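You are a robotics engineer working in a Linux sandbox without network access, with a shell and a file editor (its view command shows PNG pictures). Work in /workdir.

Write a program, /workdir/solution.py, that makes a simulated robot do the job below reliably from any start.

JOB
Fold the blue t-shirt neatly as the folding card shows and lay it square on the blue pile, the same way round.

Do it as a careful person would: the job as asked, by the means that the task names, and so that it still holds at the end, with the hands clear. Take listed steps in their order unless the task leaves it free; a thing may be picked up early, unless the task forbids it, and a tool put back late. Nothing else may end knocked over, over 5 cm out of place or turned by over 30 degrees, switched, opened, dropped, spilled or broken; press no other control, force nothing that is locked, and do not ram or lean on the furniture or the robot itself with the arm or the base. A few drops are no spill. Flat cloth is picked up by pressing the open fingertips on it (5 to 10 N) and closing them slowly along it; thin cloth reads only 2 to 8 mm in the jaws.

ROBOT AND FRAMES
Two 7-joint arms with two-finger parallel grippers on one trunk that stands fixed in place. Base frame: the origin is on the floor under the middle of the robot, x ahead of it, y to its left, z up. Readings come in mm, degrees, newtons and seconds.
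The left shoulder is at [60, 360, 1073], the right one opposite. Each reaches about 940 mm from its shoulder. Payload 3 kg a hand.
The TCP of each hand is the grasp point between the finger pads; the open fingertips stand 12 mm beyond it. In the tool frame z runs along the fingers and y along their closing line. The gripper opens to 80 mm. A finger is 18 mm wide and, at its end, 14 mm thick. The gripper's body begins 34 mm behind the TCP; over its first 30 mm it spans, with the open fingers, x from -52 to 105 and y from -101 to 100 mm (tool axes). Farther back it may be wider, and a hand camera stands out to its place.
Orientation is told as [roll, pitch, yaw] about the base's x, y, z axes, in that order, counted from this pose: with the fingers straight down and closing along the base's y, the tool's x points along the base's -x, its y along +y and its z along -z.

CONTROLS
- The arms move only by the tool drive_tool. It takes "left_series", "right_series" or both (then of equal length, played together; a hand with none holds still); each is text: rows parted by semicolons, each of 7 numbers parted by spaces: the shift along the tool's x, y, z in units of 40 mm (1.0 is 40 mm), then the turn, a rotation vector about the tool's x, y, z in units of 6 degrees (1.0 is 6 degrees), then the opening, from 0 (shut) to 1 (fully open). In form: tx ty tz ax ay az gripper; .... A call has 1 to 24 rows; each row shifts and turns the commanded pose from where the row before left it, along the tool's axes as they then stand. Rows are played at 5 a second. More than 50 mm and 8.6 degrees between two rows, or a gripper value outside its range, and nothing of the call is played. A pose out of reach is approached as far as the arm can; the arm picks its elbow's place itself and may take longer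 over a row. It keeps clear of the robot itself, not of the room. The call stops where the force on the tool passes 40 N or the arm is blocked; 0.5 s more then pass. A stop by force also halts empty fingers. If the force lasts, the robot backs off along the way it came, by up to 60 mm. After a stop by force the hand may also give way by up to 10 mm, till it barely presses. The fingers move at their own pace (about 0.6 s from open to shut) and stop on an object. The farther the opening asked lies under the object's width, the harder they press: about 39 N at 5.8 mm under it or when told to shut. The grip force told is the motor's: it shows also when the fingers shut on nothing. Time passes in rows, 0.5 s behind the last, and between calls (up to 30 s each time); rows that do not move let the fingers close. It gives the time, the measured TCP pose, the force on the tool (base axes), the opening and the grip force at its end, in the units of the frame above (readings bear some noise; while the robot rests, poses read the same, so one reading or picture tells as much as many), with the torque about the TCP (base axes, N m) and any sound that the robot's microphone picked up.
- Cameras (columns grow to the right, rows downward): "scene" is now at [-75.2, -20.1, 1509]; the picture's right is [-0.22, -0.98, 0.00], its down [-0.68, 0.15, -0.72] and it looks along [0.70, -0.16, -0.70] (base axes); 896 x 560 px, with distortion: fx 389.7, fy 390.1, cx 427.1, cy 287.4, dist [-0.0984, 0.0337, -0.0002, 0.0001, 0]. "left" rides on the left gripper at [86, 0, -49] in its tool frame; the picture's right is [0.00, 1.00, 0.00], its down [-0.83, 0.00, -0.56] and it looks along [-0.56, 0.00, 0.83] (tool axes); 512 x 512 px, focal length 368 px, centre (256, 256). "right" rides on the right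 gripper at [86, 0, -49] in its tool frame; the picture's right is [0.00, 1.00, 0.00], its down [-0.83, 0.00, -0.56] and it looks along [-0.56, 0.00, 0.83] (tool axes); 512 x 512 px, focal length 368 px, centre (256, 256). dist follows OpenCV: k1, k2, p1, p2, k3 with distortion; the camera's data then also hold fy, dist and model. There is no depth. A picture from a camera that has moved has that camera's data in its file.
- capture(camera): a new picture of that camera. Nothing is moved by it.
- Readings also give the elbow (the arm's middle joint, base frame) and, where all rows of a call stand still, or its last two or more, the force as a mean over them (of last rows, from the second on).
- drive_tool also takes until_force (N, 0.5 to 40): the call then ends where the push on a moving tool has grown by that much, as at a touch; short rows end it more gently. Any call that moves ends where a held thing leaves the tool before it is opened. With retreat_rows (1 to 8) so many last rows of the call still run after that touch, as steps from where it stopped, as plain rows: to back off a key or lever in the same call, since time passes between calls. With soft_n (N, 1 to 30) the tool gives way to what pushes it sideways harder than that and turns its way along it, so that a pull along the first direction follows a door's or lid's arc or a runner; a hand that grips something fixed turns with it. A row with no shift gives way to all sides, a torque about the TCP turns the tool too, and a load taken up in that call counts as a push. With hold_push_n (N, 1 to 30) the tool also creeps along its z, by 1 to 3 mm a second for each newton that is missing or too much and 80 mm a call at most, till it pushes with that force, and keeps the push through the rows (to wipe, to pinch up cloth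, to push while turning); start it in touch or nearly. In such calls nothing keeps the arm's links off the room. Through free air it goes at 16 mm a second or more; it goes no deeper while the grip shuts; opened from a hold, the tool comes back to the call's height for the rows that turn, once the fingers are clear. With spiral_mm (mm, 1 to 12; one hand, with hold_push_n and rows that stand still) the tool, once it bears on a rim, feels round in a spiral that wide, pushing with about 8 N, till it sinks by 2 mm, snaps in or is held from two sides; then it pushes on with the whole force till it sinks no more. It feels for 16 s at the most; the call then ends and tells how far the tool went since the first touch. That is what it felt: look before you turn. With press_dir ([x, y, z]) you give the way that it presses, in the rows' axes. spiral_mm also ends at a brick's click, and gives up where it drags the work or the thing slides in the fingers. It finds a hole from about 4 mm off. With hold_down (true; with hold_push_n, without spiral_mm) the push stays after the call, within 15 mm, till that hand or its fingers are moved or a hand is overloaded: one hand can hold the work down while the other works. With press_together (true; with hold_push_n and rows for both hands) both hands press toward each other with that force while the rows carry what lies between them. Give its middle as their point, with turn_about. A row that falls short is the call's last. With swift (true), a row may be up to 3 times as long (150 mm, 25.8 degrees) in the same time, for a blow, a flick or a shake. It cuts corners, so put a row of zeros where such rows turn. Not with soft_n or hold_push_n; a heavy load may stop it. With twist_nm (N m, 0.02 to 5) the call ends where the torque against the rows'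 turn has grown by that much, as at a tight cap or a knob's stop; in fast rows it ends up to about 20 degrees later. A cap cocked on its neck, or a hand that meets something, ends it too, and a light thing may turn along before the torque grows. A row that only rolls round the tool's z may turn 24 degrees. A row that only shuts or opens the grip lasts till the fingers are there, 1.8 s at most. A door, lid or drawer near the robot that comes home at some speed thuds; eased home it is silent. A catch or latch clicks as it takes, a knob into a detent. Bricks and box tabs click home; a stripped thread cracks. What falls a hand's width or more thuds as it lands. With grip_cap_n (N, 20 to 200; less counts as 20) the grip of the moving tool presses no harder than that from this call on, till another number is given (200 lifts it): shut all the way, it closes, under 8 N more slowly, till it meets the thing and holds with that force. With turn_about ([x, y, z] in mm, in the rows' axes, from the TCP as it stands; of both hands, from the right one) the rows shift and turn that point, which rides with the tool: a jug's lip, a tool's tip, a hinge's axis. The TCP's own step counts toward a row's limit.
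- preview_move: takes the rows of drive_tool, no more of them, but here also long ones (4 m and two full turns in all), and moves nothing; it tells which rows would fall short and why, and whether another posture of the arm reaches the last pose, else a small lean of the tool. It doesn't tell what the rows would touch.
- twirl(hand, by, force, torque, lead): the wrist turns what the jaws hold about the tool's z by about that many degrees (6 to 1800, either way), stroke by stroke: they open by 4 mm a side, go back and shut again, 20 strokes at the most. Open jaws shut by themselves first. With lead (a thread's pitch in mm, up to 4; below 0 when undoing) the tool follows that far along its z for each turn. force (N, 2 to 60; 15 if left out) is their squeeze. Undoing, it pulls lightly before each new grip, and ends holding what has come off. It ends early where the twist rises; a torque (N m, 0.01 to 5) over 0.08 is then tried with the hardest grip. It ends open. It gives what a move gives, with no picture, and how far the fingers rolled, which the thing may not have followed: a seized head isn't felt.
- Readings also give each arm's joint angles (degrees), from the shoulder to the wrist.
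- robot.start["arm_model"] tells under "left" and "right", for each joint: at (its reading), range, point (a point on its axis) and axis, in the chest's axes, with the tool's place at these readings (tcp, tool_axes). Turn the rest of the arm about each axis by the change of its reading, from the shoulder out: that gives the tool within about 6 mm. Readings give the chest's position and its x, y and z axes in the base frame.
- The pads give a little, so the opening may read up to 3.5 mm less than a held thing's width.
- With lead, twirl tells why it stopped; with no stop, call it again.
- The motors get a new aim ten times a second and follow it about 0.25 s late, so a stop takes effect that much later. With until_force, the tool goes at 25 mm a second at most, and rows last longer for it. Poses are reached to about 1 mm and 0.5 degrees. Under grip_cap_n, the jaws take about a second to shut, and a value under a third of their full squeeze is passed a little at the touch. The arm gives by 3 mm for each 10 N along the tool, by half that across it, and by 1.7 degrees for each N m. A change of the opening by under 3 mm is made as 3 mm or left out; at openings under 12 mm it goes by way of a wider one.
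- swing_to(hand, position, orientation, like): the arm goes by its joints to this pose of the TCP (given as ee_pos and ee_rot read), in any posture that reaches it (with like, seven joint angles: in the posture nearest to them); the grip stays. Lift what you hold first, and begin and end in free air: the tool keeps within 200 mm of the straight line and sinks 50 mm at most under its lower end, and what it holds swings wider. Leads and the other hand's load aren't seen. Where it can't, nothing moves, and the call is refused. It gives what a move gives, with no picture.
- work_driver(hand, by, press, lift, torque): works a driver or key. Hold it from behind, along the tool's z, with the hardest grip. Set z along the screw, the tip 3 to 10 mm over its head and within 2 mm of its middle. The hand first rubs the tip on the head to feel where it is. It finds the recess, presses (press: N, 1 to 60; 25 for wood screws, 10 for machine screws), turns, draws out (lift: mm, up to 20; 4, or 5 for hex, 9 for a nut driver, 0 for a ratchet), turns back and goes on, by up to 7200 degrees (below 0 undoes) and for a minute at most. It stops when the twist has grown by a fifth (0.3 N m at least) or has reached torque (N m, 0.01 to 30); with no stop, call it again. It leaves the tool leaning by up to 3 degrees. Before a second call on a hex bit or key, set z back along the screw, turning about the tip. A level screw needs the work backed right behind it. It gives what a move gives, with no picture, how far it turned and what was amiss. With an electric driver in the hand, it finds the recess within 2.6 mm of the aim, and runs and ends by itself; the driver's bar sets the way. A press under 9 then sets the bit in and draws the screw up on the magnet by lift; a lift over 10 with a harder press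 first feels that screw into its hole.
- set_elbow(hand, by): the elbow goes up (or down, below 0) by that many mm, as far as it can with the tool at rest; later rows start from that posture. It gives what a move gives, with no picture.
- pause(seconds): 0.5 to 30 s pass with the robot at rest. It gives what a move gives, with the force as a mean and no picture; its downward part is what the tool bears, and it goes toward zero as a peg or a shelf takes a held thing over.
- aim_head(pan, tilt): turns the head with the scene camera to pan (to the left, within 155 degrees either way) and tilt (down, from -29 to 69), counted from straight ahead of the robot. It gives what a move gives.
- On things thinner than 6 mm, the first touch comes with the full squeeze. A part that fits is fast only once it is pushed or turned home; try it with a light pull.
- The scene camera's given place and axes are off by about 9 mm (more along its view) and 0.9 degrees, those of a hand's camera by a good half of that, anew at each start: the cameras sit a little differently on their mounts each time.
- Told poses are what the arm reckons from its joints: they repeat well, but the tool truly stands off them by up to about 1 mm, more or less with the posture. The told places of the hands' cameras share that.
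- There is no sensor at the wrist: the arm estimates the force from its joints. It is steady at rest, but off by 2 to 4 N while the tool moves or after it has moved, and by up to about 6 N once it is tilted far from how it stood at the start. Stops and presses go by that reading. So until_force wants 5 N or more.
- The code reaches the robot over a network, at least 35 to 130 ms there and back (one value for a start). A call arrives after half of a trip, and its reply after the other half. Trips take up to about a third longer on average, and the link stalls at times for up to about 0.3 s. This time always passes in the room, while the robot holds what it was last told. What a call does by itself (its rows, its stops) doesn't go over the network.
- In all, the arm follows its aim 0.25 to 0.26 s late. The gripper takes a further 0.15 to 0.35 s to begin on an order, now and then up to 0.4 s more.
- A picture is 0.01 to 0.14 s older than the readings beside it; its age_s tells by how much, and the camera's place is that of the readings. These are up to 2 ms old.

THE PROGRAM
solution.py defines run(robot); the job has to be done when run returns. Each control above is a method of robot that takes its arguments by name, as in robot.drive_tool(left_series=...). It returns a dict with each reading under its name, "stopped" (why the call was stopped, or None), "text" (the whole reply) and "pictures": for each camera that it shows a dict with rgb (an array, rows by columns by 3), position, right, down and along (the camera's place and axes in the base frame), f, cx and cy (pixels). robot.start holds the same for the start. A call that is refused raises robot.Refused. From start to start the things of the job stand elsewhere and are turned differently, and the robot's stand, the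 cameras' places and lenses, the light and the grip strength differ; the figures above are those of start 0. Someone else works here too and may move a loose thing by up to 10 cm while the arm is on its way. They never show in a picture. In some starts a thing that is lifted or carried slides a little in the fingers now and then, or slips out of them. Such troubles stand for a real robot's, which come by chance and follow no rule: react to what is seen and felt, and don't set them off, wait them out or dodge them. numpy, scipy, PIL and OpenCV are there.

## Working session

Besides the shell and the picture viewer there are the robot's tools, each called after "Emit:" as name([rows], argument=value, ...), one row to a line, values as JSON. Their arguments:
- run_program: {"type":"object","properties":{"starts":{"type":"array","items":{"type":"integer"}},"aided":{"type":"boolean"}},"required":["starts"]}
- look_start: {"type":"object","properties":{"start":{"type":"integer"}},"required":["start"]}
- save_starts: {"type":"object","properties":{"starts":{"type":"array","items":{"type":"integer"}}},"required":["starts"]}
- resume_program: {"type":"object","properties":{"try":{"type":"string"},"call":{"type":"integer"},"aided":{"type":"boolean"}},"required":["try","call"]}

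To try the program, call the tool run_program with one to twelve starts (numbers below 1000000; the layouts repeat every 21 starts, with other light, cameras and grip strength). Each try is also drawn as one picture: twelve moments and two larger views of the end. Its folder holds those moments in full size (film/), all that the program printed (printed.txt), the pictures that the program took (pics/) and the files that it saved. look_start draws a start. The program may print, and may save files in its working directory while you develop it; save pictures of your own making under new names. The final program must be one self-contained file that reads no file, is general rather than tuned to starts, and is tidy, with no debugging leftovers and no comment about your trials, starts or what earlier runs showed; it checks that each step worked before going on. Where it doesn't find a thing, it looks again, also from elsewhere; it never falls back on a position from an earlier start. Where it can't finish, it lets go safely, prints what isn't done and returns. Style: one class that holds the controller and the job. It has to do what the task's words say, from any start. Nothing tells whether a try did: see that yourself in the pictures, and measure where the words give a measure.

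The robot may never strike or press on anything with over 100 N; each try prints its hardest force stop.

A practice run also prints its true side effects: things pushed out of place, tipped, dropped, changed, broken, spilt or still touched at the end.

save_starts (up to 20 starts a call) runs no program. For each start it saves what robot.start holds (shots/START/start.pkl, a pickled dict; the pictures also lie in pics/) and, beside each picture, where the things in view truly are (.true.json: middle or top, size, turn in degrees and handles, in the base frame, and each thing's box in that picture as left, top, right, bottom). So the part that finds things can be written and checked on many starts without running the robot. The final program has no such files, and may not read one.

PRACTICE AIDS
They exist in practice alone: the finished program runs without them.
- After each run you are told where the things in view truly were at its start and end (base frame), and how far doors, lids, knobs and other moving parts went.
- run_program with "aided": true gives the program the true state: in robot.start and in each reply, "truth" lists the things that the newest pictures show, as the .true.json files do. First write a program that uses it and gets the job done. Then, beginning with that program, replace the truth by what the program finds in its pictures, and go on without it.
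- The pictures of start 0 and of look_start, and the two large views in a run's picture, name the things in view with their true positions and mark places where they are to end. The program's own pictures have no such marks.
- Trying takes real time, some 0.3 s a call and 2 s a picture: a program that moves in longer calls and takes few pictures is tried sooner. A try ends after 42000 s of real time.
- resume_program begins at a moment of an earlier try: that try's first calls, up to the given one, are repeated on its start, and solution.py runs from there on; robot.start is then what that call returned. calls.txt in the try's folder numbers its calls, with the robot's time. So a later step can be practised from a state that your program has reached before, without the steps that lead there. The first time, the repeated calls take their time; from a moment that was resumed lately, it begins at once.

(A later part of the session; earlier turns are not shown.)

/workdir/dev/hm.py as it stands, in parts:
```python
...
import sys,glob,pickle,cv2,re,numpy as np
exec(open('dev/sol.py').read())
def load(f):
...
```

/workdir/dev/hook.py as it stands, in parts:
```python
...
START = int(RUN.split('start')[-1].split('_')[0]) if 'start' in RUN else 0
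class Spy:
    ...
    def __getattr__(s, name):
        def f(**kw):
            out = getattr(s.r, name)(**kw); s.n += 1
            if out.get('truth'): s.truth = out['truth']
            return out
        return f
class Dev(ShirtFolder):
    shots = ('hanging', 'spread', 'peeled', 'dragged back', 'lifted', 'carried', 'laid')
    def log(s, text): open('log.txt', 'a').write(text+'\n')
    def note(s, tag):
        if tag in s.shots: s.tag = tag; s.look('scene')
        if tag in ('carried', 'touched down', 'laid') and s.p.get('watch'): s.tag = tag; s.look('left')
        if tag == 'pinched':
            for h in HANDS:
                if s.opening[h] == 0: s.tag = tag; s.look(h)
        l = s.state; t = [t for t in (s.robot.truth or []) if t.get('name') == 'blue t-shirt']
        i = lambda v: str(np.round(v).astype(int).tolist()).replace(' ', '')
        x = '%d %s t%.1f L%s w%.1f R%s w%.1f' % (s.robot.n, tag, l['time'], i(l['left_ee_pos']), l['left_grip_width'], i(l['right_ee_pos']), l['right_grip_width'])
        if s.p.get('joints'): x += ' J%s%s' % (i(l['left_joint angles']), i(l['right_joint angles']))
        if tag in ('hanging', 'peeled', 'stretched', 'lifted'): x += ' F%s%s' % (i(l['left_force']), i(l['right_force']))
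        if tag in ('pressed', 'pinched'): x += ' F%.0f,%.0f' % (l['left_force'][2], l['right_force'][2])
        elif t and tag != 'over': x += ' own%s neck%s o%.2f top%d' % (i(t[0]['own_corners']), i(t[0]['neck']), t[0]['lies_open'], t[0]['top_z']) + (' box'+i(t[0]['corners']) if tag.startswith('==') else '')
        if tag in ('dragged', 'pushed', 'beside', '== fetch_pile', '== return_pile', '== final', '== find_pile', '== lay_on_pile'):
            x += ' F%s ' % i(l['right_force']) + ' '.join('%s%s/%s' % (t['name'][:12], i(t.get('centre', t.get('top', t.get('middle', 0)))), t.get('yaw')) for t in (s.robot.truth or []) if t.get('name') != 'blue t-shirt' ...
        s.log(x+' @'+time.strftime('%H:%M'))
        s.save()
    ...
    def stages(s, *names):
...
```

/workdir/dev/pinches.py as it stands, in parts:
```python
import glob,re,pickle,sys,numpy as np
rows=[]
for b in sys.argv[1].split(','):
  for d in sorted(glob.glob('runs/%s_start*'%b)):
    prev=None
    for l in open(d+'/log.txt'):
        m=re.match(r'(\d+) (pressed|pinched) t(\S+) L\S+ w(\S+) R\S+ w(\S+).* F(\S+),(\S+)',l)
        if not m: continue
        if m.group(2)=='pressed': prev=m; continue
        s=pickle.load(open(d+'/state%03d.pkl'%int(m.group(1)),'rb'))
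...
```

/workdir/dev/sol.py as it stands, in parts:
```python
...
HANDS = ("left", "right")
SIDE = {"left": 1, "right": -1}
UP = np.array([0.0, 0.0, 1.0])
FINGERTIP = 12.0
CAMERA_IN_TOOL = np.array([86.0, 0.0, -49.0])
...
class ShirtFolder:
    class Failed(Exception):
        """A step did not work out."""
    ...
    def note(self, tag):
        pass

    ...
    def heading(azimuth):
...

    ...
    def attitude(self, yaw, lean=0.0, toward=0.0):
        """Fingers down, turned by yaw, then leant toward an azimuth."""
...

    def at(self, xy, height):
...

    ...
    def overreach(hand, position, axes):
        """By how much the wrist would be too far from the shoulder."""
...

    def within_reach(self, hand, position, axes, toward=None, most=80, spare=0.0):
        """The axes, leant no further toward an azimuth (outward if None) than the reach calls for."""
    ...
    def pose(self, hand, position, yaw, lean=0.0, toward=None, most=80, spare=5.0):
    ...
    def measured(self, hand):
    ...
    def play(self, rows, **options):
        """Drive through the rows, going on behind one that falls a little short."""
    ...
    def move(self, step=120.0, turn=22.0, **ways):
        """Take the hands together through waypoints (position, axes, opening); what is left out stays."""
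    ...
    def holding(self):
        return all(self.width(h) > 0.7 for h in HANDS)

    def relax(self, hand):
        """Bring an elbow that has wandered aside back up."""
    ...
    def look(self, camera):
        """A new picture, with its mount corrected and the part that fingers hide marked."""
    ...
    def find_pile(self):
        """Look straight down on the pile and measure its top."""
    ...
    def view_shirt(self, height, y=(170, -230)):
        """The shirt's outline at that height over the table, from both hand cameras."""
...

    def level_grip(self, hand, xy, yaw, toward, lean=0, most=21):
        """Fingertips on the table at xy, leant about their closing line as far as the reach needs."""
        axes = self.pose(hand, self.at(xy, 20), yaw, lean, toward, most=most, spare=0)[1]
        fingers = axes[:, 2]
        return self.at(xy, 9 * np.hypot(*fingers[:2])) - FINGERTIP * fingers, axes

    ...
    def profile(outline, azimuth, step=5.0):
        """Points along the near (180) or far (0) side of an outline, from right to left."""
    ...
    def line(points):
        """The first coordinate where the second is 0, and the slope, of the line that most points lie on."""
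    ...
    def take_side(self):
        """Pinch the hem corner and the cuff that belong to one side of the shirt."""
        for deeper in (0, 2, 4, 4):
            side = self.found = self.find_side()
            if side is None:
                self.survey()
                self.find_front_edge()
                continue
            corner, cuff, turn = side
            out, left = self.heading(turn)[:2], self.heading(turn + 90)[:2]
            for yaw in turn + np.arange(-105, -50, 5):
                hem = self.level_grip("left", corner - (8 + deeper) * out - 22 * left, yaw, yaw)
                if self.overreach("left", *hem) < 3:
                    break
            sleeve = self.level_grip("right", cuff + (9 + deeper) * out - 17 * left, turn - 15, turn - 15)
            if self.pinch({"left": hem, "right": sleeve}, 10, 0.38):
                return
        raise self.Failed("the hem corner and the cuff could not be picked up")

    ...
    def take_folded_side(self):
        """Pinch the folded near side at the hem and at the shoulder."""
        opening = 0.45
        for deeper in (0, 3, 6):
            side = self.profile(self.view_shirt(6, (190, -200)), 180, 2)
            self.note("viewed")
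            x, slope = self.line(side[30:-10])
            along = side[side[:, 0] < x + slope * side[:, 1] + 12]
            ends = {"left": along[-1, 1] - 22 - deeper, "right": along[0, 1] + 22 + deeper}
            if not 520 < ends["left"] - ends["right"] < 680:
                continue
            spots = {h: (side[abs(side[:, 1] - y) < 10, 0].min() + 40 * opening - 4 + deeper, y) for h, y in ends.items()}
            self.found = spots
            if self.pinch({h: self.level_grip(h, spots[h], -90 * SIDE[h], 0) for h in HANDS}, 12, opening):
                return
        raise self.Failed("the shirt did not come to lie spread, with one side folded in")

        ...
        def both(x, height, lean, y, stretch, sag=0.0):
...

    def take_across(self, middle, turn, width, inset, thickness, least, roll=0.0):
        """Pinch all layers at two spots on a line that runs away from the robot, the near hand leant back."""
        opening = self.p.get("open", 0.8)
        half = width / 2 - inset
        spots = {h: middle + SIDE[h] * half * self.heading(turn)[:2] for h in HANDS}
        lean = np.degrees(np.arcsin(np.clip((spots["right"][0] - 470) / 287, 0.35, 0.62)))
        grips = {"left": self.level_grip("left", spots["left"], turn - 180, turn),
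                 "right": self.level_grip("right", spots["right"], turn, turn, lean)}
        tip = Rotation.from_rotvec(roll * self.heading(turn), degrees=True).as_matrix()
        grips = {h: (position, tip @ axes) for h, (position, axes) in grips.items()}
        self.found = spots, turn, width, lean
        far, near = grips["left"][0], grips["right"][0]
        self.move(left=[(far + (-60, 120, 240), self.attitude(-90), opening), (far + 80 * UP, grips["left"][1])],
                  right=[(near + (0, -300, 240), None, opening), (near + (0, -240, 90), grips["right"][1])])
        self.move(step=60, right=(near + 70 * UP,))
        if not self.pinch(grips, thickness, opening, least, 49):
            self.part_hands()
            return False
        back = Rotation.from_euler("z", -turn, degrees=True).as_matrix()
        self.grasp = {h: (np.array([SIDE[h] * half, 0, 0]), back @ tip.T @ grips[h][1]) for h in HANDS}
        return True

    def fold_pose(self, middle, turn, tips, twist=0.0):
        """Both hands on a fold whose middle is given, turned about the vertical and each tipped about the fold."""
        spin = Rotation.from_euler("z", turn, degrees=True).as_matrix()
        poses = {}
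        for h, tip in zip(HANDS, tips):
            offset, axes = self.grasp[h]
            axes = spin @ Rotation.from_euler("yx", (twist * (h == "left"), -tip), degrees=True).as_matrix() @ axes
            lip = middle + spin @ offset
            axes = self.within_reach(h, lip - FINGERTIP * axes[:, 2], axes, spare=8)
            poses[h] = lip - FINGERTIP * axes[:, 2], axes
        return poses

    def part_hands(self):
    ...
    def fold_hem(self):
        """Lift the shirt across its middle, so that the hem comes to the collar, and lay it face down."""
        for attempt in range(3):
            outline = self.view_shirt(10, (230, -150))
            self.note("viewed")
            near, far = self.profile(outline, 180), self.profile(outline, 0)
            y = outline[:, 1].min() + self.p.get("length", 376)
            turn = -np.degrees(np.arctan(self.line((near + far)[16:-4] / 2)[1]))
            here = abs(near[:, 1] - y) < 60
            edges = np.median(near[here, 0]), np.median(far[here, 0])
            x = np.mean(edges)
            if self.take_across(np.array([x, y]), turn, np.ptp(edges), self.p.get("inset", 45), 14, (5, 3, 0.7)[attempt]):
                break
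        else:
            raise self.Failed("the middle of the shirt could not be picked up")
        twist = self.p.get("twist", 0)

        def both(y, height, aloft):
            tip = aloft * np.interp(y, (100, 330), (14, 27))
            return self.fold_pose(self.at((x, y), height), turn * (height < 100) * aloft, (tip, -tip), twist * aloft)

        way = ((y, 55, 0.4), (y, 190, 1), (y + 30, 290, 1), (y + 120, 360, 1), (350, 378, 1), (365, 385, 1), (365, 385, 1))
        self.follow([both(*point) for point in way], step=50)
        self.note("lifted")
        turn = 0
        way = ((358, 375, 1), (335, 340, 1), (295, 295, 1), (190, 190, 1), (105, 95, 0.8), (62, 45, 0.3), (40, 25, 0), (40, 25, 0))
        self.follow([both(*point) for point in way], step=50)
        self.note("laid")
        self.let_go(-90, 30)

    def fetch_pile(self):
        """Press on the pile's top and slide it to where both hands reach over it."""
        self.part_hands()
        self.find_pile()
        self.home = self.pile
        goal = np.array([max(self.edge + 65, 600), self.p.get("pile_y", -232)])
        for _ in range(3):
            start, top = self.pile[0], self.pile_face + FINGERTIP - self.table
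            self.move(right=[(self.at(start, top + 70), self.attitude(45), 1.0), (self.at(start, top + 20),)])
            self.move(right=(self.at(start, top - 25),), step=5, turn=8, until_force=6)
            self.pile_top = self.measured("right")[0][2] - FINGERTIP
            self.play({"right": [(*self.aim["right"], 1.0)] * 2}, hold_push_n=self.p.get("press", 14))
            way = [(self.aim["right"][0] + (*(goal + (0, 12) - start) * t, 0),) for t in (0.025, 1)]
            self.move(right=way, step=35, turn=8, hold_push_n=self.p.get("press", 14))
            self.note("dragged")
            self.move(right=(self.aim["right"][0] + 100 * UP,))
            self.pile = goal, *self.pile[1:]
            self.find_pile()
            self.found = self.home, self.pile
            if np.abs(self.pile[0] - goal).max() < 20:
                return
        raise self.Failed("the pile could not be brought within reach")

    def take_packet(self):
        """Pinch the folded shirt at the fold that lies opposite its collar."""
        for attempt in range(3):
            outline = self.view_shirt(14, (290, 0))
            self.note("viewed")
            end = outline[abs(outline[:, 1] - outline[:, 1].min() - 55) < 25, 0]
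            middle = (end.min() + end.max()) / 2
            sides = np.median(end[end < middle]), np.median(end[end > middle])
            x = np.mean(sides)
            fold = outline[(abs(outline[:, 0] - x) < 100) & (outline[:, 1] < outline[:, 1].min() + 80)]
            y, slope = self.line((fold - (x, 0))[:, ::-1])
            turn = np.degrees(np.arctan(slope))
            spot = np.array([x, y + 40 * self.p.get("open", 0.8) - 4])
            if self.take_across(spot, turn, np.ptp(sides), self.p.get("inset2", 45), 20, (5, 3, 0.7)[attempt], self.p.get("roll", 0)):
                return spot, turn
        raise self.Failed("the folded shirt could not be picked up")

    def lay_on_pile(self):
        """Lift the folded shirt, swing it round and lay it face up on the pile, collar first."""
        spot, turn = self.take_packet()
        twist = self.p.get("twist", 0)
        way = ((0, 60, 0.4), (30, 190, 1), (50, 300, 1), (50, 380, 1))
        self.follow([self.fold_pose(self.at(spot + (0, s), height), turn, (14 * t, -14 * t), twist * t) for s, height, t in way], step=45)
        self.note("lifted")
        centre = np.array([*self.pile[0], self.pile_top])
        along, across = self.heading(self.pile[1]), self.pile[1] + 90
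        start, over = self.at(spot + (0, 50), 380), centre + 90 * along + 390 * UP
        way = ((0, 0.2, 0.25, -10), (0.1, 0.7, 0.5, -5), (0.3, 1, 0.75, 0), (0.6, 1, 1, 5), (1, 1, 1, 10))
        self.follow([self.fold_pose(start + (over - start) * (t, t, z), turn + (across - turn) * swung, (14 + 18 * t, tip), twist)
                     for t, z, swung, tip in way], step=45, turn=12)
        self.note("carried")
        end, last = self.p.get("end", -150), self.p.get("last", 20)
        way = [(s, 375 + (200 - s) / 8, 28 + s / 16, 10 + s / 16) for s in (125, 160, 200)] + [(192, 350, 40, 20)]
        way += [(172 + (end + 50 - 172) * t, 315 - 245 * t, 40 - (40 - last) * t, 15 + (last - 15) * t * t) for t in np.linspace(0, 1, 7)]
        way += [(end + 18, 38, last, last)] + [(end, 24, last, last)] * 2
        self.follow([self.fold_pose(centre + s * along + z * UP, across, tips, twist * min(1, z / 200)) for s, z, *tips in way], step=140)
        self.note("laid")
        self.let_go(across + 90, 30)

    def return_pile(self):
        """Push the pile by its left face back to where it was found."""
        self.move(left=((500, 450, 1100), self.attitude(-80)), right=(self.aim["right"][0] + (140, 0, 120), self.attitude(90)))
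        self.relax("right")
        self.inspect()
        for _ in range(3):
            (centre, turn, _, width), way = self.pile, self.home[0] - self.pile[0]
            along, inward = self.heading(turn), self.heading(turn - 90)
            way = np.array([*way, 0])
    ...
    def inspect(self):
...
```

View /workdir/pics/a.jpg

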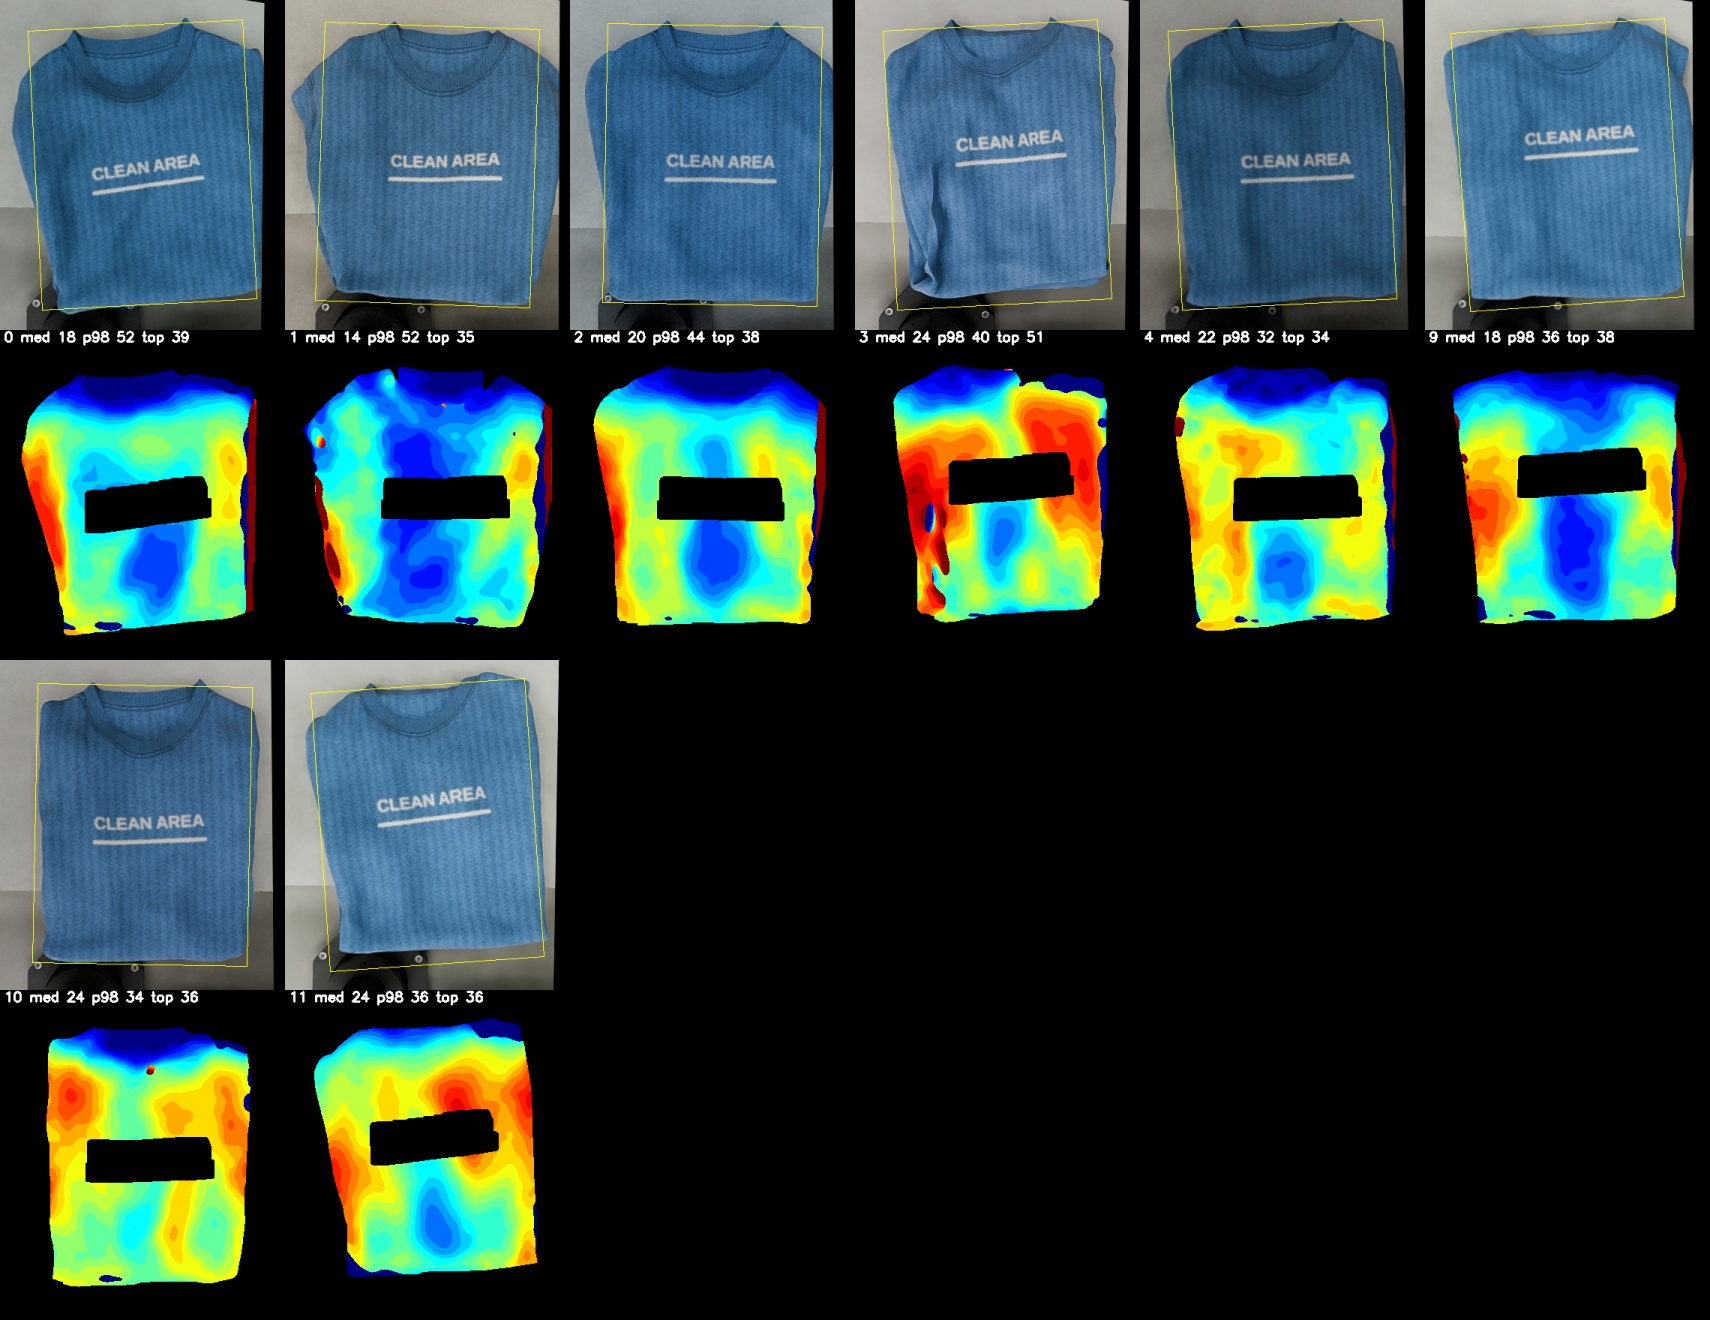

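```bash
cd /workdir
python - <<'E'
import re
s=open('dev/sol.py').read()
def rep(a,b,n=1):
    global s
    assert s.count(a)>=1,a
    s=s.replace(a,b) if n==0 else s.replace(a,b,n)
def swap(name,new):
    global s
    m=re.search(r'    def %s\(.*?(?=\n    def |\n    @static|\n    # ---|\Z)'%name,s,re.S); assert m,name
    s=s[:m.start()]+new.strip('\n')+'\n'+s[m.end():]
rep("self.width(h) > 0.7 for h in HANDS","self.width(h) > 1.0 for h in HANDS")
swap('pinch','''
    def pinch(self, grips, opening, least, force=6, rows=1, step=120):
        """Press the open fingertips on the cloth and close them along it; open again if too little is caught."""
        self.move(step=step, **{h: [(p + 40 * UP, axes, opening), (p + 8 * UP,), (p,)] for h, (p, axes) in grips.items()})
        self.note("over")
        self.play({h: [(*self.aim[h], opening)] * 2 for h in grips}, hold_push_n=force)
        self.note("pressed")
        self.play({h: [(*self.aim[h], left) for left in np.linspace(opening, 0, rows + 1)[1:]] for h in grips}, hold_push_n=force)
        self.note("pinched")
        if all(self.width(h) > least for h in grips):
            return True
        self.move(**{h: (self.aim[h][0] + 4 * UP,) for h in grips})
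        self.play({h: [(*self.aim[h], opening)] for h in grips})
        self.move(step=45, **{h: (self.aim[h][0] + 36 * UP,) for h in grips})
        return False
''')
swap('level_grip','''
    def level_grip(self, hand, xy, height, yaw, toward, lean=0, most=21):
        """Fingertips at xy and that height over the table, leant about their closing line as far as the reach needs."""
        axes = self.pose(hand, self.at(xy, 20), yaw, lean, toward, most=most, spare=0)[1]
        fingers = axes[:, 2]
        return self.at(xy, height + 9 * np.hypot(*fingers[:2])) - FINGERTIP * fingers, axes
''')
rep('- 22 * left, yaw, yaw)','- 22 * left, 8, yaw, yaw)')
rep('if self.overreach("left", *hem) < 3:','if self.overreach("left", *hem) < 1:')
rep('- 17 * left, turn - 15, turn - 15)','- 17 * left, 3.5, turn - 15, turn - 15)')
rep('"right": sleeve}, 10, 0.38)','"right": sleeve}, 0.38, 1.4)')
rep('self.level_grip(h, spots[h], -90 * SIDE[h], 0) for h in HANDS}, 12, opening)','self.level_grip(h, spots[h], 8, -90 * SIDE[h], 0) for h in HANDS}, opening, 2.2)')
swap('take_across','''
    def take_across(self, middle, turn, width, inset, thickness, roll=0.0):
        """Pinch all layers at two spots on a line that runs away from the robot.

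        The near hand pinches first and then leans back, to make room for the far arm.
        """
        opening = self.p.get("open", 0.8)
        half = width / 2 - inset
        far, near = (middle + SIDE[h] * half * self.heading(turn)[:2] for h in HANDS)
        lean = np.degrees(np.arcsin(np.clip((near[0] - 470) / 287, 0.38, 0.62)))
        tip = Rotation.from_rotvec(roll * self.heading(turn), degrees=True).as_matrix()

        def grip(hand, xy, height, lean=0):
            position, axes = self.level_grip(hand, xy, height, turn - 180 * (hand == "left"), turn, lean)
            return position, tip @ axes

        def take(hand, pose):
            for least in (6.2, 5, 3):
                if self.pinch({hand: pose}, opening, least, self.p.get("force", 8), self.p.get("rows", 4), 49):
                    return
            raise self.Failed("the layers of the shirt could not be picked up together")

        first = grip("right", near, thickness, lean - self.p.get("near_twist", 10))
        self.found = far, near, turn, width, lean
        self.move(left=(self.at(far + (-70, 260), 260), self.attitude(-110), opening),
                  right=[(first[0] + (0, -120, 220), None, opening), (first[0] + 90 * UP, first[1])])
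        take("right", first)
        held = {"left": grip("left", far, thickness), "right": grip("right", near, thickness + 6, lean)}
        self.move(step=80, right=held["right"], left=[(held["left"][0] + (-15, 130, 150), held["left"][1]), (held["left"][0] + 70 * UP,)])
        take("left", held["left"])
        back = Rotation.from_euler("z", -turn, degrees=True).as_matrix()
        self.grasp = {h: (np.array([SIDE[h] * half, 0, 0]), back @ tip.T @ held[h][1]) for h in HANDS}
''')
swap('fold_pose','''
    def fold_pose(self, middle, turn, tips, taut):
        """Both hands on a fold whose middle is given, turned about the vertical and each tipped about the fold.

        Taut hands draw apart a little and turn inward, which keeps the hanging sides from splaying.
        """
        spin = Rotation.from_euler("z", turn, degrees=True).as_matrix()
        poses = {}
        for h, tip in zip(HANDS, tips):
            offset, axes = self.grasp[h]
            twist = self.p.get("twist", 10) * taut * (h == "left")
            axes = spin @ Rotation.from_euler("yx", (twist, -tip), degrees=True).as_matrix() @ axes
            lip = middle + spin @ (offset + (SIDE[h] * taut * self.p.get("draw", 0) / 2, 0, 0))
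            axes = self.within_reach(h, lip - FINGERTIP * axes[:, 2], axes, spare=8)
            poses[h] = lip - FINGERTIP * axes[:, 2], axes
        return poses
''')
a=s.index('        for attempt in range(3):\n            outline = self.view_shirt(10'); b=s.index('        def both(y, height, aloft)')
s=s[:a]+'''        outline = self.view_shirt(10, (230, -150))
        self.note("viewed")
        near, far = self.profile(outline, 180), self.profile(outline, 0)
        y = outline[:, 1].min() + self.p.get("length", 371)
        turn = -np.degrees(np.arctan(self.line((near + far)[16:-4] / 2)[1]))
        here = abs(near[:, 1] - y) < 60
        edges = np.median(near[here, 0]), np.median(far[here, 0])
        x = np.mean(edges)
        self.take_across(np.array([x, y]), turn, np.ptp(edges), self.p.get("inset", 45), 4)

'''+s[b:]
rep('(tip, -tip), twist * aloft)','(tip, -tip), aloft)')
swap('take_packet','''
    def take_packet(self):
        """Pinch the folded shirt at the fold that lies opposite its collar."""
        outline = self.view_shirt(14, (290, 0))
        self.note("viewed")
        end = outline[abs(outline[:, 1] - outline[:, 1].min() - 55) < 25, 0]
        middle = (end.min() + end.max()) / 2
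        sides = np.median(end[end < middle]), np.median(end[end > middle])
        x = np.mean(sides)
        fold = outline[(abs(outline[:, 0] - x) < 100) & (outline[:, 1] < outline[:, 1].min() + 80)]
        y, slope = self.line((fold - (x, 0))[:, ::-1])
        turn = np.degrees(np.arctan(slope))
        spot = np.array([x, y + 40 * self.p.get("open", 0.8) - 4])
        self.take_across(spot, turn, np.ptp(sides), self.p.get("inset2", 45), 7, self.p.get("roll", 6))
        return spot, turn
''')
rep('''        twist = self.p.get("twist", 0)
        way = ((0, 60''','''        way = ((0, 60''')
rep('(14 * t, -14 * t), twist * t)','(14 * t, -14 * t), t)')
rep('(14 + 18 * t, tip), twist)','(14 + 18 * t, tip), 1)')
rep('across, tips, twist * min(1, z / 200))','across, tips, min(1, z / 200))')
rep('self.p.get("end", -150), self.p.get("last", 20)','self.p.get("end", -158), self.p.get("last", 12)')
swap('fetch_pile','''
    def fetch_pile(self):
        """Press on the pile's top and slide it to where both hands reach over it."""
        self.part_hands()
        self.find_pile()
        self.home = self.pile
        goal = np.array([max(self.edge + 65, 600), self.p.get("pile_y", -232)])
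        for _ in range(4):
            start, top = self.pile[0], self.pile_face + FINGERTIP - self.table
            self.move(right=[(self.at(start, top + 70), self.attitude(45), 1.0), (self.at(start, top + 20),)])
            self.move(right=(self.at(start, top - 25),), step=5, turn=8, until_force=6)
            self.pile_top = self.measured("right")[0][2] - FINGERTIP
            self.play({"right": [(*self.aim["right"], 1.0)] * 2}, hold_push_n=self.p.get("press", 14))
            way = [(self.aim["right"][0] + (*(goal + (0, 12) - start) * t, 0),) for t in (0.025, 1)]
            self.move(right=way, step=35, turn=8, hold_push_n=self.p.get("press", 14))
            self.note("dragged")
            self.pile = self.aim["right"][0][:2] - (0, 12), *self.pile[1:]
            self.move(right=(self.aim["right"][0] + 100 * UP,))
            self.find_pile()
            self.found = self.home, self.pile
            if np.abs(self.pile[0] - goal).max() < 25:
                return
        raise self.Failed("the pile could not be brought within reach")
''')
swap('return_pile','''
    def push_pile(self, azimuth, yaw, depth, distance):
        """Push the pile that far toward an azimuth, the open fingertips low on the middle of its face."""
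        inward, lean = self.heading(azimuth), self.p.get("push_lean", 18)
        axes = self.attitude(yaw, lean, azimuth)
        tips = self.at(self.pile[0], self.p.get("clear", 1.5) + 9 * np.sin(np.radians(lean))) - (depth / 2 + 8) * inward
        touch = tips - FINGERTIP * axes[:, 2]
        clear = touch - 32 * inward
        self.move(right=[(clear + 150 * UP, axes, 1.0), (clear + 40 * UP,), (clear + 12 * UP,), ()])
        self.move(right=[(clear + 6 * inward,), (touch - 14 * inward,)], step=15)
        self.note("beside")
        try:
            self.move(right=[(touch + s * inward,) for s in (0, 8, distance - 8, distance)], step=self.p.get("push_step", 25))
        except self.Failed:
            pass
        self.note("pushed")
        now = self.measured("right")[0]
        self.move(right=[(now - 30 * inward + 4 * UP,), (now - 45 * inward + 150 * UP,)], step=60)
        self.pile = self.pile[0] + (now - touch)[:2], *self.pile[1:]

    def return_pile(self):
        """Push the pile back to where it was found, first along the table and then away from the robot."""
        self.move(left=((500, 450, 1100), self.attitude(-80)), right=(self.aim["right"][0] + (140, 0, 120), self.attitude(90)))
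        self.relax("right")
        self.inspect()
        centre, turn, length, width = self.home
        for _ in range(5):
            out, right = (self.heading(turn + a)[:2] @ (centre - self.pile[0]) for a in (0, -90))
            if right > 18:
                self.push_pile(turn - 90, turn + 90, width, right)
            elif out > 18:
                self.push_pile(turn, turn, length, out)
            else:
                break
            self.inspect()
            self.pile = *self.stack[:2], length, width
        if np.linalg.norm(centre - self.pile[0]) > 40:
            raise self.Failed("the pile is not back in its place")
''')
open('dev/sol.py','w').write(s)
h=open('dev/hook.py').read()
h=h.replace("""            if out.get('truth'): s.truth = out['truth']
""","""            if out.get('truth'): s.truth = out['truth']
            if out.get('stopped') and 'until_force' not in kw: open('log.txt', 'a').write('   STOP call %d %s %s\\n' % (s.n, name, str(out['stopped'])[:150]))
            if name != 'capture': open('texts.txt', 'a').write('#%d %s %s\\n%s\\n' % (s.n, name, {k: str(v)[:60] for k, v in kw.items()}, out.get('text', '')[:900]))
""")
h=h.replace("""        if tag == 'pinched':
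            for h in HANDS:
                if s.opening[h] == 0: s.tag = tag; s.look(h)""","""        if tag == 'pinched':
            for h in HANDS:
                if s.opening[h] == 0 and (h == 'left' or s.stage in ('takeside', 'foldfarside') or s.opening['left'] > 0): s.tag = tag; s.look(h)""")
h=h.replace("if tag in ('pressed', 'pinched'): x += ' F","if tag in ('over', 'pressed', 'pinched'): x += ' F").replace("elif t and tag != 'over':","elif t:")
open('dev/hook.py','w').write(h)
E
cat dev/r11.py; cat dev/fake.py
```

```text
def run(robot):
    s = Dev(Spy(robot)); s.shots=(); s.p['joints']=1; k=START%6; s.save=lambda:0
    s.log(str(s.p)); s.park(); s.table=740+62.; s.edge=[560,510][k%2]; inset=[32,45,58][k//2]
    s.holding=lambda:True
    def poly(P):
        P=np.array(P,float); return np.concatenate([np.linspace(a,b,int(np.linalg.norm(b-a))) for a,b in zip(P,np.roll(P,-1,0))])
    def view(height,y=(170,-230)):
        axes = s.attitude(0, -8)
        s.move(**{h: [(s.at((s.edge + 30, v), 440-62) - axes @ CAMERA_IN_TOOL, axes, 1.0), ()] for h, v in zip(HANDS, y)})
        for h in HANDS: s.relax(h)
        n=s.edge+27; W=276
        if s.stage=='foldhem': return poly([(n,342),(n+W,342),(n+W,-345),(n,-345)])
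        return poly([(n,345),(n+W,345),(n+W,0),(n,0)])
    def nopinch(grips,thickness,opening,least=0,step=120):
        s.move(step=step,**{h: [(p + 45 * UP, axes, opening), (p + 6 * UP,)] for h, (p, axes) in grips.items()}); s.note('pinch')
        if s.stage=='foldhem' and not hasattr(s,'swept'):
            s.swept=1; keep=s.aim['right']; p=keep[0]
            s.move(right=(p,s.attitude(0,8)),turn=2,step=5,until_force=10)
            a=s.measured('right')[1]; lean=np.degrees(np.arcsin(a[0,2])); s.log('   sweep %s lean %.1f top %.0f was %.1f F%s'%(s.state['stopped'],lean,s.measured('right')[0][0]+12*a[0,2]-287*a[0,2],np.degrees(np.arcsin(keep[1][0,2])),s.state['left_force']))
            s.move(right=keep)
        s.table=740. if s.stage!='foldhem' else 740.+40
        return True
    s.pinch=nopinch; s.view_shirt=view; s.p.update(inset=inset,inset2=inset,twist=[0,12][START//6%2],elbow=START//6%2)
    s.log(str(s.p)); s.stages('fold_hem','part_hands')
    s.table=740+62.; s.pile=(np.array([max(s.edge+65,600),-232.]),[6,-6][k//2%2],353,282); s.pile_top=779+25
    s.stages('lay_on_pile')
    s.move(left=((500, 450, 1100), s.attitude(-80)), right=(s.aim["right"][0] + (140, 0, 120), s.attitude(90))); s.note('end')
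"""a robot that only follows its rows, to catch slips of the pen"""
import sys; sys.path.insert(0,'/workdir'); sys.path.insert(0,'/workdir/dev')
import numpy as np, pickle, os
from scipy.spatial.transform import Rotation as R
import solution as S
class Fake:
    class Refused(Exception): pass
    def __init__(s): s.start=pickle.load(open('/workdir/shots/0/start.pkl','rb')); s.st={k:v for k,v in s.start.items()}; s.rows=0; s.t=0
    def drive_tool(s,**k):
        D=np.diag([-1.,1,-1]); s.st['stopped']='touch' if 'until_force' in k else None
        assert not (k.get('swift') and 'hold_push_n' in k)
        for h in S.HANDS:
            if h+'_series' not in k: continue
            p=np.array(s.st[h+'_ee_pos'],float); A=R.from_euler('xyz',s.st[h+'_ee_rot'],degrees=True).as_matrix()@D
            rows=[np.array(r.split(),float) for r in k[h+'_series'].split(';')]; assert len(rows)<=24
            for r in rows:
                m=3 if k.get('swift') else 1
                assert np.linalg.norm(r[:3])*40<=50*m and np.linalg.norm(r[3:6])*6<=8.6*m,(r,k)
                p=p+A@r[:3]*40; A=A@R.from_rotvec(r[3:6]*6,degrees=True).as_matrix()
                o=S.ShirtFolder.overreach(h,p,A)
                if o>9: print('   overreach',h,p.round(),round(o))
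            if 'until_force' in k: p[2]+=27 if h=='left' else 25
            s.st[h+'_ee_pos']=p; s.st[h+'_ee_rot']=R.from_matrix(A@D).as_euler('xyz',degrees=True); s.st[h+'_grip_width']=max(80*r[6],6)
        s.st['time']+=len(rows)*.2+.5
        return dict(s.st)
    def swing_to(s,**k): return dict(s.st)
def poly(P):
    P=np.array(P,float); return np.concatenate([np.linspace(a,b,int(np.linalg.norm(b-a))) for a,b in zip(P,np.roll(P,-1,0))])
if __name__=='__main__':
  os.makedirs('/tmp/f',exist_ok=True); os.chdir('/tmp/f')
  for edge in (560,510):
    s=S.ShirtFolder(Fake()); s.edge=edge; s.pile=(np.array([770.,-680]),5.,353,282); s.pile_face=775
    s.note=lambda t:print(t,'%.1f'%s.state['time'],*[np.round(s.measured(h)[0]).astype(int) for h in S.HANDS]) if t not in('over','pressed') else 0
    s.find_side=lambda:(np.array([853.,81]),np.array([645.,-200]),10.)
    n=edge+27; V=[poly([(590,305),(950,305),(975,-120),(955,-275),(800,-355),(590,-330)]),poly([(n,342),(n+276,342),(n+276,-345),(n,-345)]),poly([(n,345),(n+276,345),(n+276,0),(n,0)])]
    s.view_shirt=lambda *a:V.pop(0); s.find_pile=lambda:None; s.park()
    for n_ in 'take_side spread fold_near_side fold_far_side fold_hem fetch_pile lay_on_pile return_pile'.split(): getattr(s,n_)(); print('==',n_)
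```

```bash
cd /workdir; cat > dev/r13.py <<'E'
def run(robot):
    s = Dev(Spy(robot)); s.shots=(); s.p['joints']=1; k=START%12; s.save=lambda:0
    s.stages('survey'); pile=s.pile; edge=560 if k in (0,1,3,4,6,8) else 510
    s.table=740+62.; s.edge=edge; inset=[40,52][k//2%2]
    s.holding=lambda:True
    def poly(P):
        P=np.array(P,float); return np.concatenate([np.linspace(a,b,int(np.linalg.norm(b-a))) for a,b in zip(P,np.roll(P,-1,0))])
    def view(height,y=(170,-230)):
        axes = s.attitude(0, -8)
        s.move(**{h: [(s.at((s.edge + 30, v), 440-62) - axes @ CAMERA_IN_TOOL, axes, 1.0), ()] for h, v in zip(HANDS, y)})
        for h in HANDS: s.relax(h)
        n=s.edge+22; W=276
        if s.stage=='foldhem': return poly([(n,342),(n+W,342),(n+W,-345),(n,-345)])
        return poly([(n,345),(n+W,345),(n+W,0),(n,0)])
    def nopinch(grips,opening,least,force=0,rows=0,step=120):
        s.move(step=step,**{h: [(p + 40 * UP, axes, opening), (p + 6 * UP,)] for h, (p, axes) in grips.items()}); s.note('pinch')
        if 'left' in grips: s.table=740. if s.stage!='foldhem' else 740.+40
        return True
    s.pinch=nopinch; s.view_shirt=view; tw=[0,8,16][k%3]; s.p.update(inset=inset,inset2=inset,twist=tw,near_twist=tw,push_lean=[18,14][k//6],push_step=[25,40][k//3%2])
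    s.log(str(s.p)); s.stages('fold_hem','part_hands')
    s.table=740+62.; s.pile=(np.array([max(s.edge+65,600),-232.]),[6,-6][k//2%2],353,282); s.pile_top=779+25
    s.stages('lay_on_pile')
    s.table=740.5; s.pile=pile; s.p['pile_y']=min(pile[0][1]-10,-720)
    s.stages('fetch_pile')
    s.home=(s.home[0]-(0,130),*s.home[1:]); s.log('home %s'%(s.home,))
    s.stages('return_pile')
E
cat dev/sol.py dev/hook.py dev/r13.py > solution.py; python dev/fake.py 2>&1 | head -120 | pr -2 -t -w 150
```

```text
pinched 5.4 [846  61 762] [ 657 -215  756]				   pinched 5.4 [846  61 762] [ 657 -215	 756]
== take_side								   == take_side
hanging 8.7 [ 640  182 1490] [ 640 -363 1490]				   hanging 8.7 [ 640  182 1490] [ 640 -363 1490]
spread 12.0 [499 283 776] [ 387 -251  776]				   spread 12.0 [499 283 776] [ 387 -251	 776]
== spread								   == spread
opened 15.2 [671 283 768] [ 811 -251  768]				   opened 15.2 [671 283 768] [ 811 -251	 768]
== fold_near_side							   == fold_near_side
viewed 16.7 [671 283 883] [ 811 -251  883]				   viewed 16.7 [671 283 883] [ 811 -251	 883]
pinched 19.6 [604 279 760] [ 604 -311  760]				   pinched 19.6 [604 279 760] [ 604 -311  760]
peeled 22.1 [ 870  331 1270] [ 870 -297 1270]				   peeled 22.1 [ 870  331 1270] [ 870 -297 1270]
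dragged back 25.4 [505 331 995] [ 505 -297 1005]			   dragged back 25.6 [455 331 995] [ 455 -297 1005]
laid 28.3 [834 318 766] [ 834 -284  766]				   laid 28.5 [784 318 766] [ 784 -284  766]
opened 29.0 [834 318 766] [ 834 -284  766]				   opened 29.2 [784 318 766] [ 784 -284	 766]
== fold_far_side							   == fold_far_side
viewed 30.5 [873 318 881] [ 873 -284  881]				   viewed 30.7 [823 318 881] [ 823 -284	 881]
pinched 36.1 [ 748  286 1000] [627  26 759]				   pinched 36.3 [ 698  286 1000] [579  26 758]
pinched 41.5 [ 748  286 1000] [627  26 759]				   pinched 41.7 [ 698  286 1000] [579  26 758]
pinched 46.5 [815  26 758] [625	 26 765]				   pinched 46.7 [768  26 756] [577  26 765]
pinched 51.9 [815  26 758] [625	 26 765]				   pinched 52.1 [768  26 756] [577  26 765]
lifted 55.8 [ 817  370 1136] [ 624  359 1131]				   lifted 56.2 [ 769  370 1136] [ 577  359 1134]
laid 59.1 [815	40 777] [625  40 775]					   laid 59.5 [768  40 777] [577	 40 776]
opened 59.8 [815  40 777] [625	40 775]					   opened 60.2 [768  40 777] [577  40 776]
== fold_hem								   == fold_hem
dragged 72.1 [ 500  450 1100] [ 625 -220  787]				   dragged 72.5 [ 500  450 1100] [ 600 -220  787]
== fetch_pile								   == fetch_pile
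viewed 72.8 [ 500  450 1100] [ 625 -220	 887]				   viewed 73.2 [ 500  450 1100] [ 600 -220  887]
pinched 78.0 [ 748  288 1000] [627  28 762]				   pinched 78.4 [ 698  288 1000] [579  28 761]
pinched 83.4 [ 748  288 1000] [627  28 762]				   pinched 83.8 [ 698  288 1000] [579  28 761]
pinched 88.4 [815  28 761] [625	 28 768]				   pinched 88.8 [768  28 759] [577  28 768]
pinched 93.8 [815  28 761] [625	 28 768]				   pinched 94.2 [768  28 759] [577  28 768]
lifted 96.3 [ 815   81 1131] [ 625   76 1130]				   lifted 96.7 [ 768   82 1131] [ 577	75 1131]
carried 99.8 [ 700 -133 1175] [ 722 -324 1175]				   carried 100.2 [ 675 -130 1175] [ 696 -322 1176]
laid 103.1 [ 457 -156  810] [ 474 -345	809]				   laid 103.5 [ 432 -153  811] [ 449 -343  810]
opened 103.8 [ 457 -156	 810] [ 474 -345  809]				   opened 104.2 [ 432 -153  811] [ 449 -343  810]
== lay_on_pile								   == lay_on_pile
beside 109.6 [ 500  450 1100] [610 -66 756]				   beside 110.0 [ 500  450 1100] [585 -66 756]
pushed 114.3 [ 500  450 1100] [ 652 -537  756]				   pushed 114.7 [ 500  450 1100] [ 627 -539  756]
beside 118.6 [ 500  450 1100] [ 464 -707  756]				   beside 119.0 [ 500  450 1100] [ 439 -709  756]
pushed 120.5 [ 500  450 1100] [ 583 -696  756]				   pushed 121.1 [ 500  450 1100] [ 583 -696  756]
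== return_pile								   == return_pile
```

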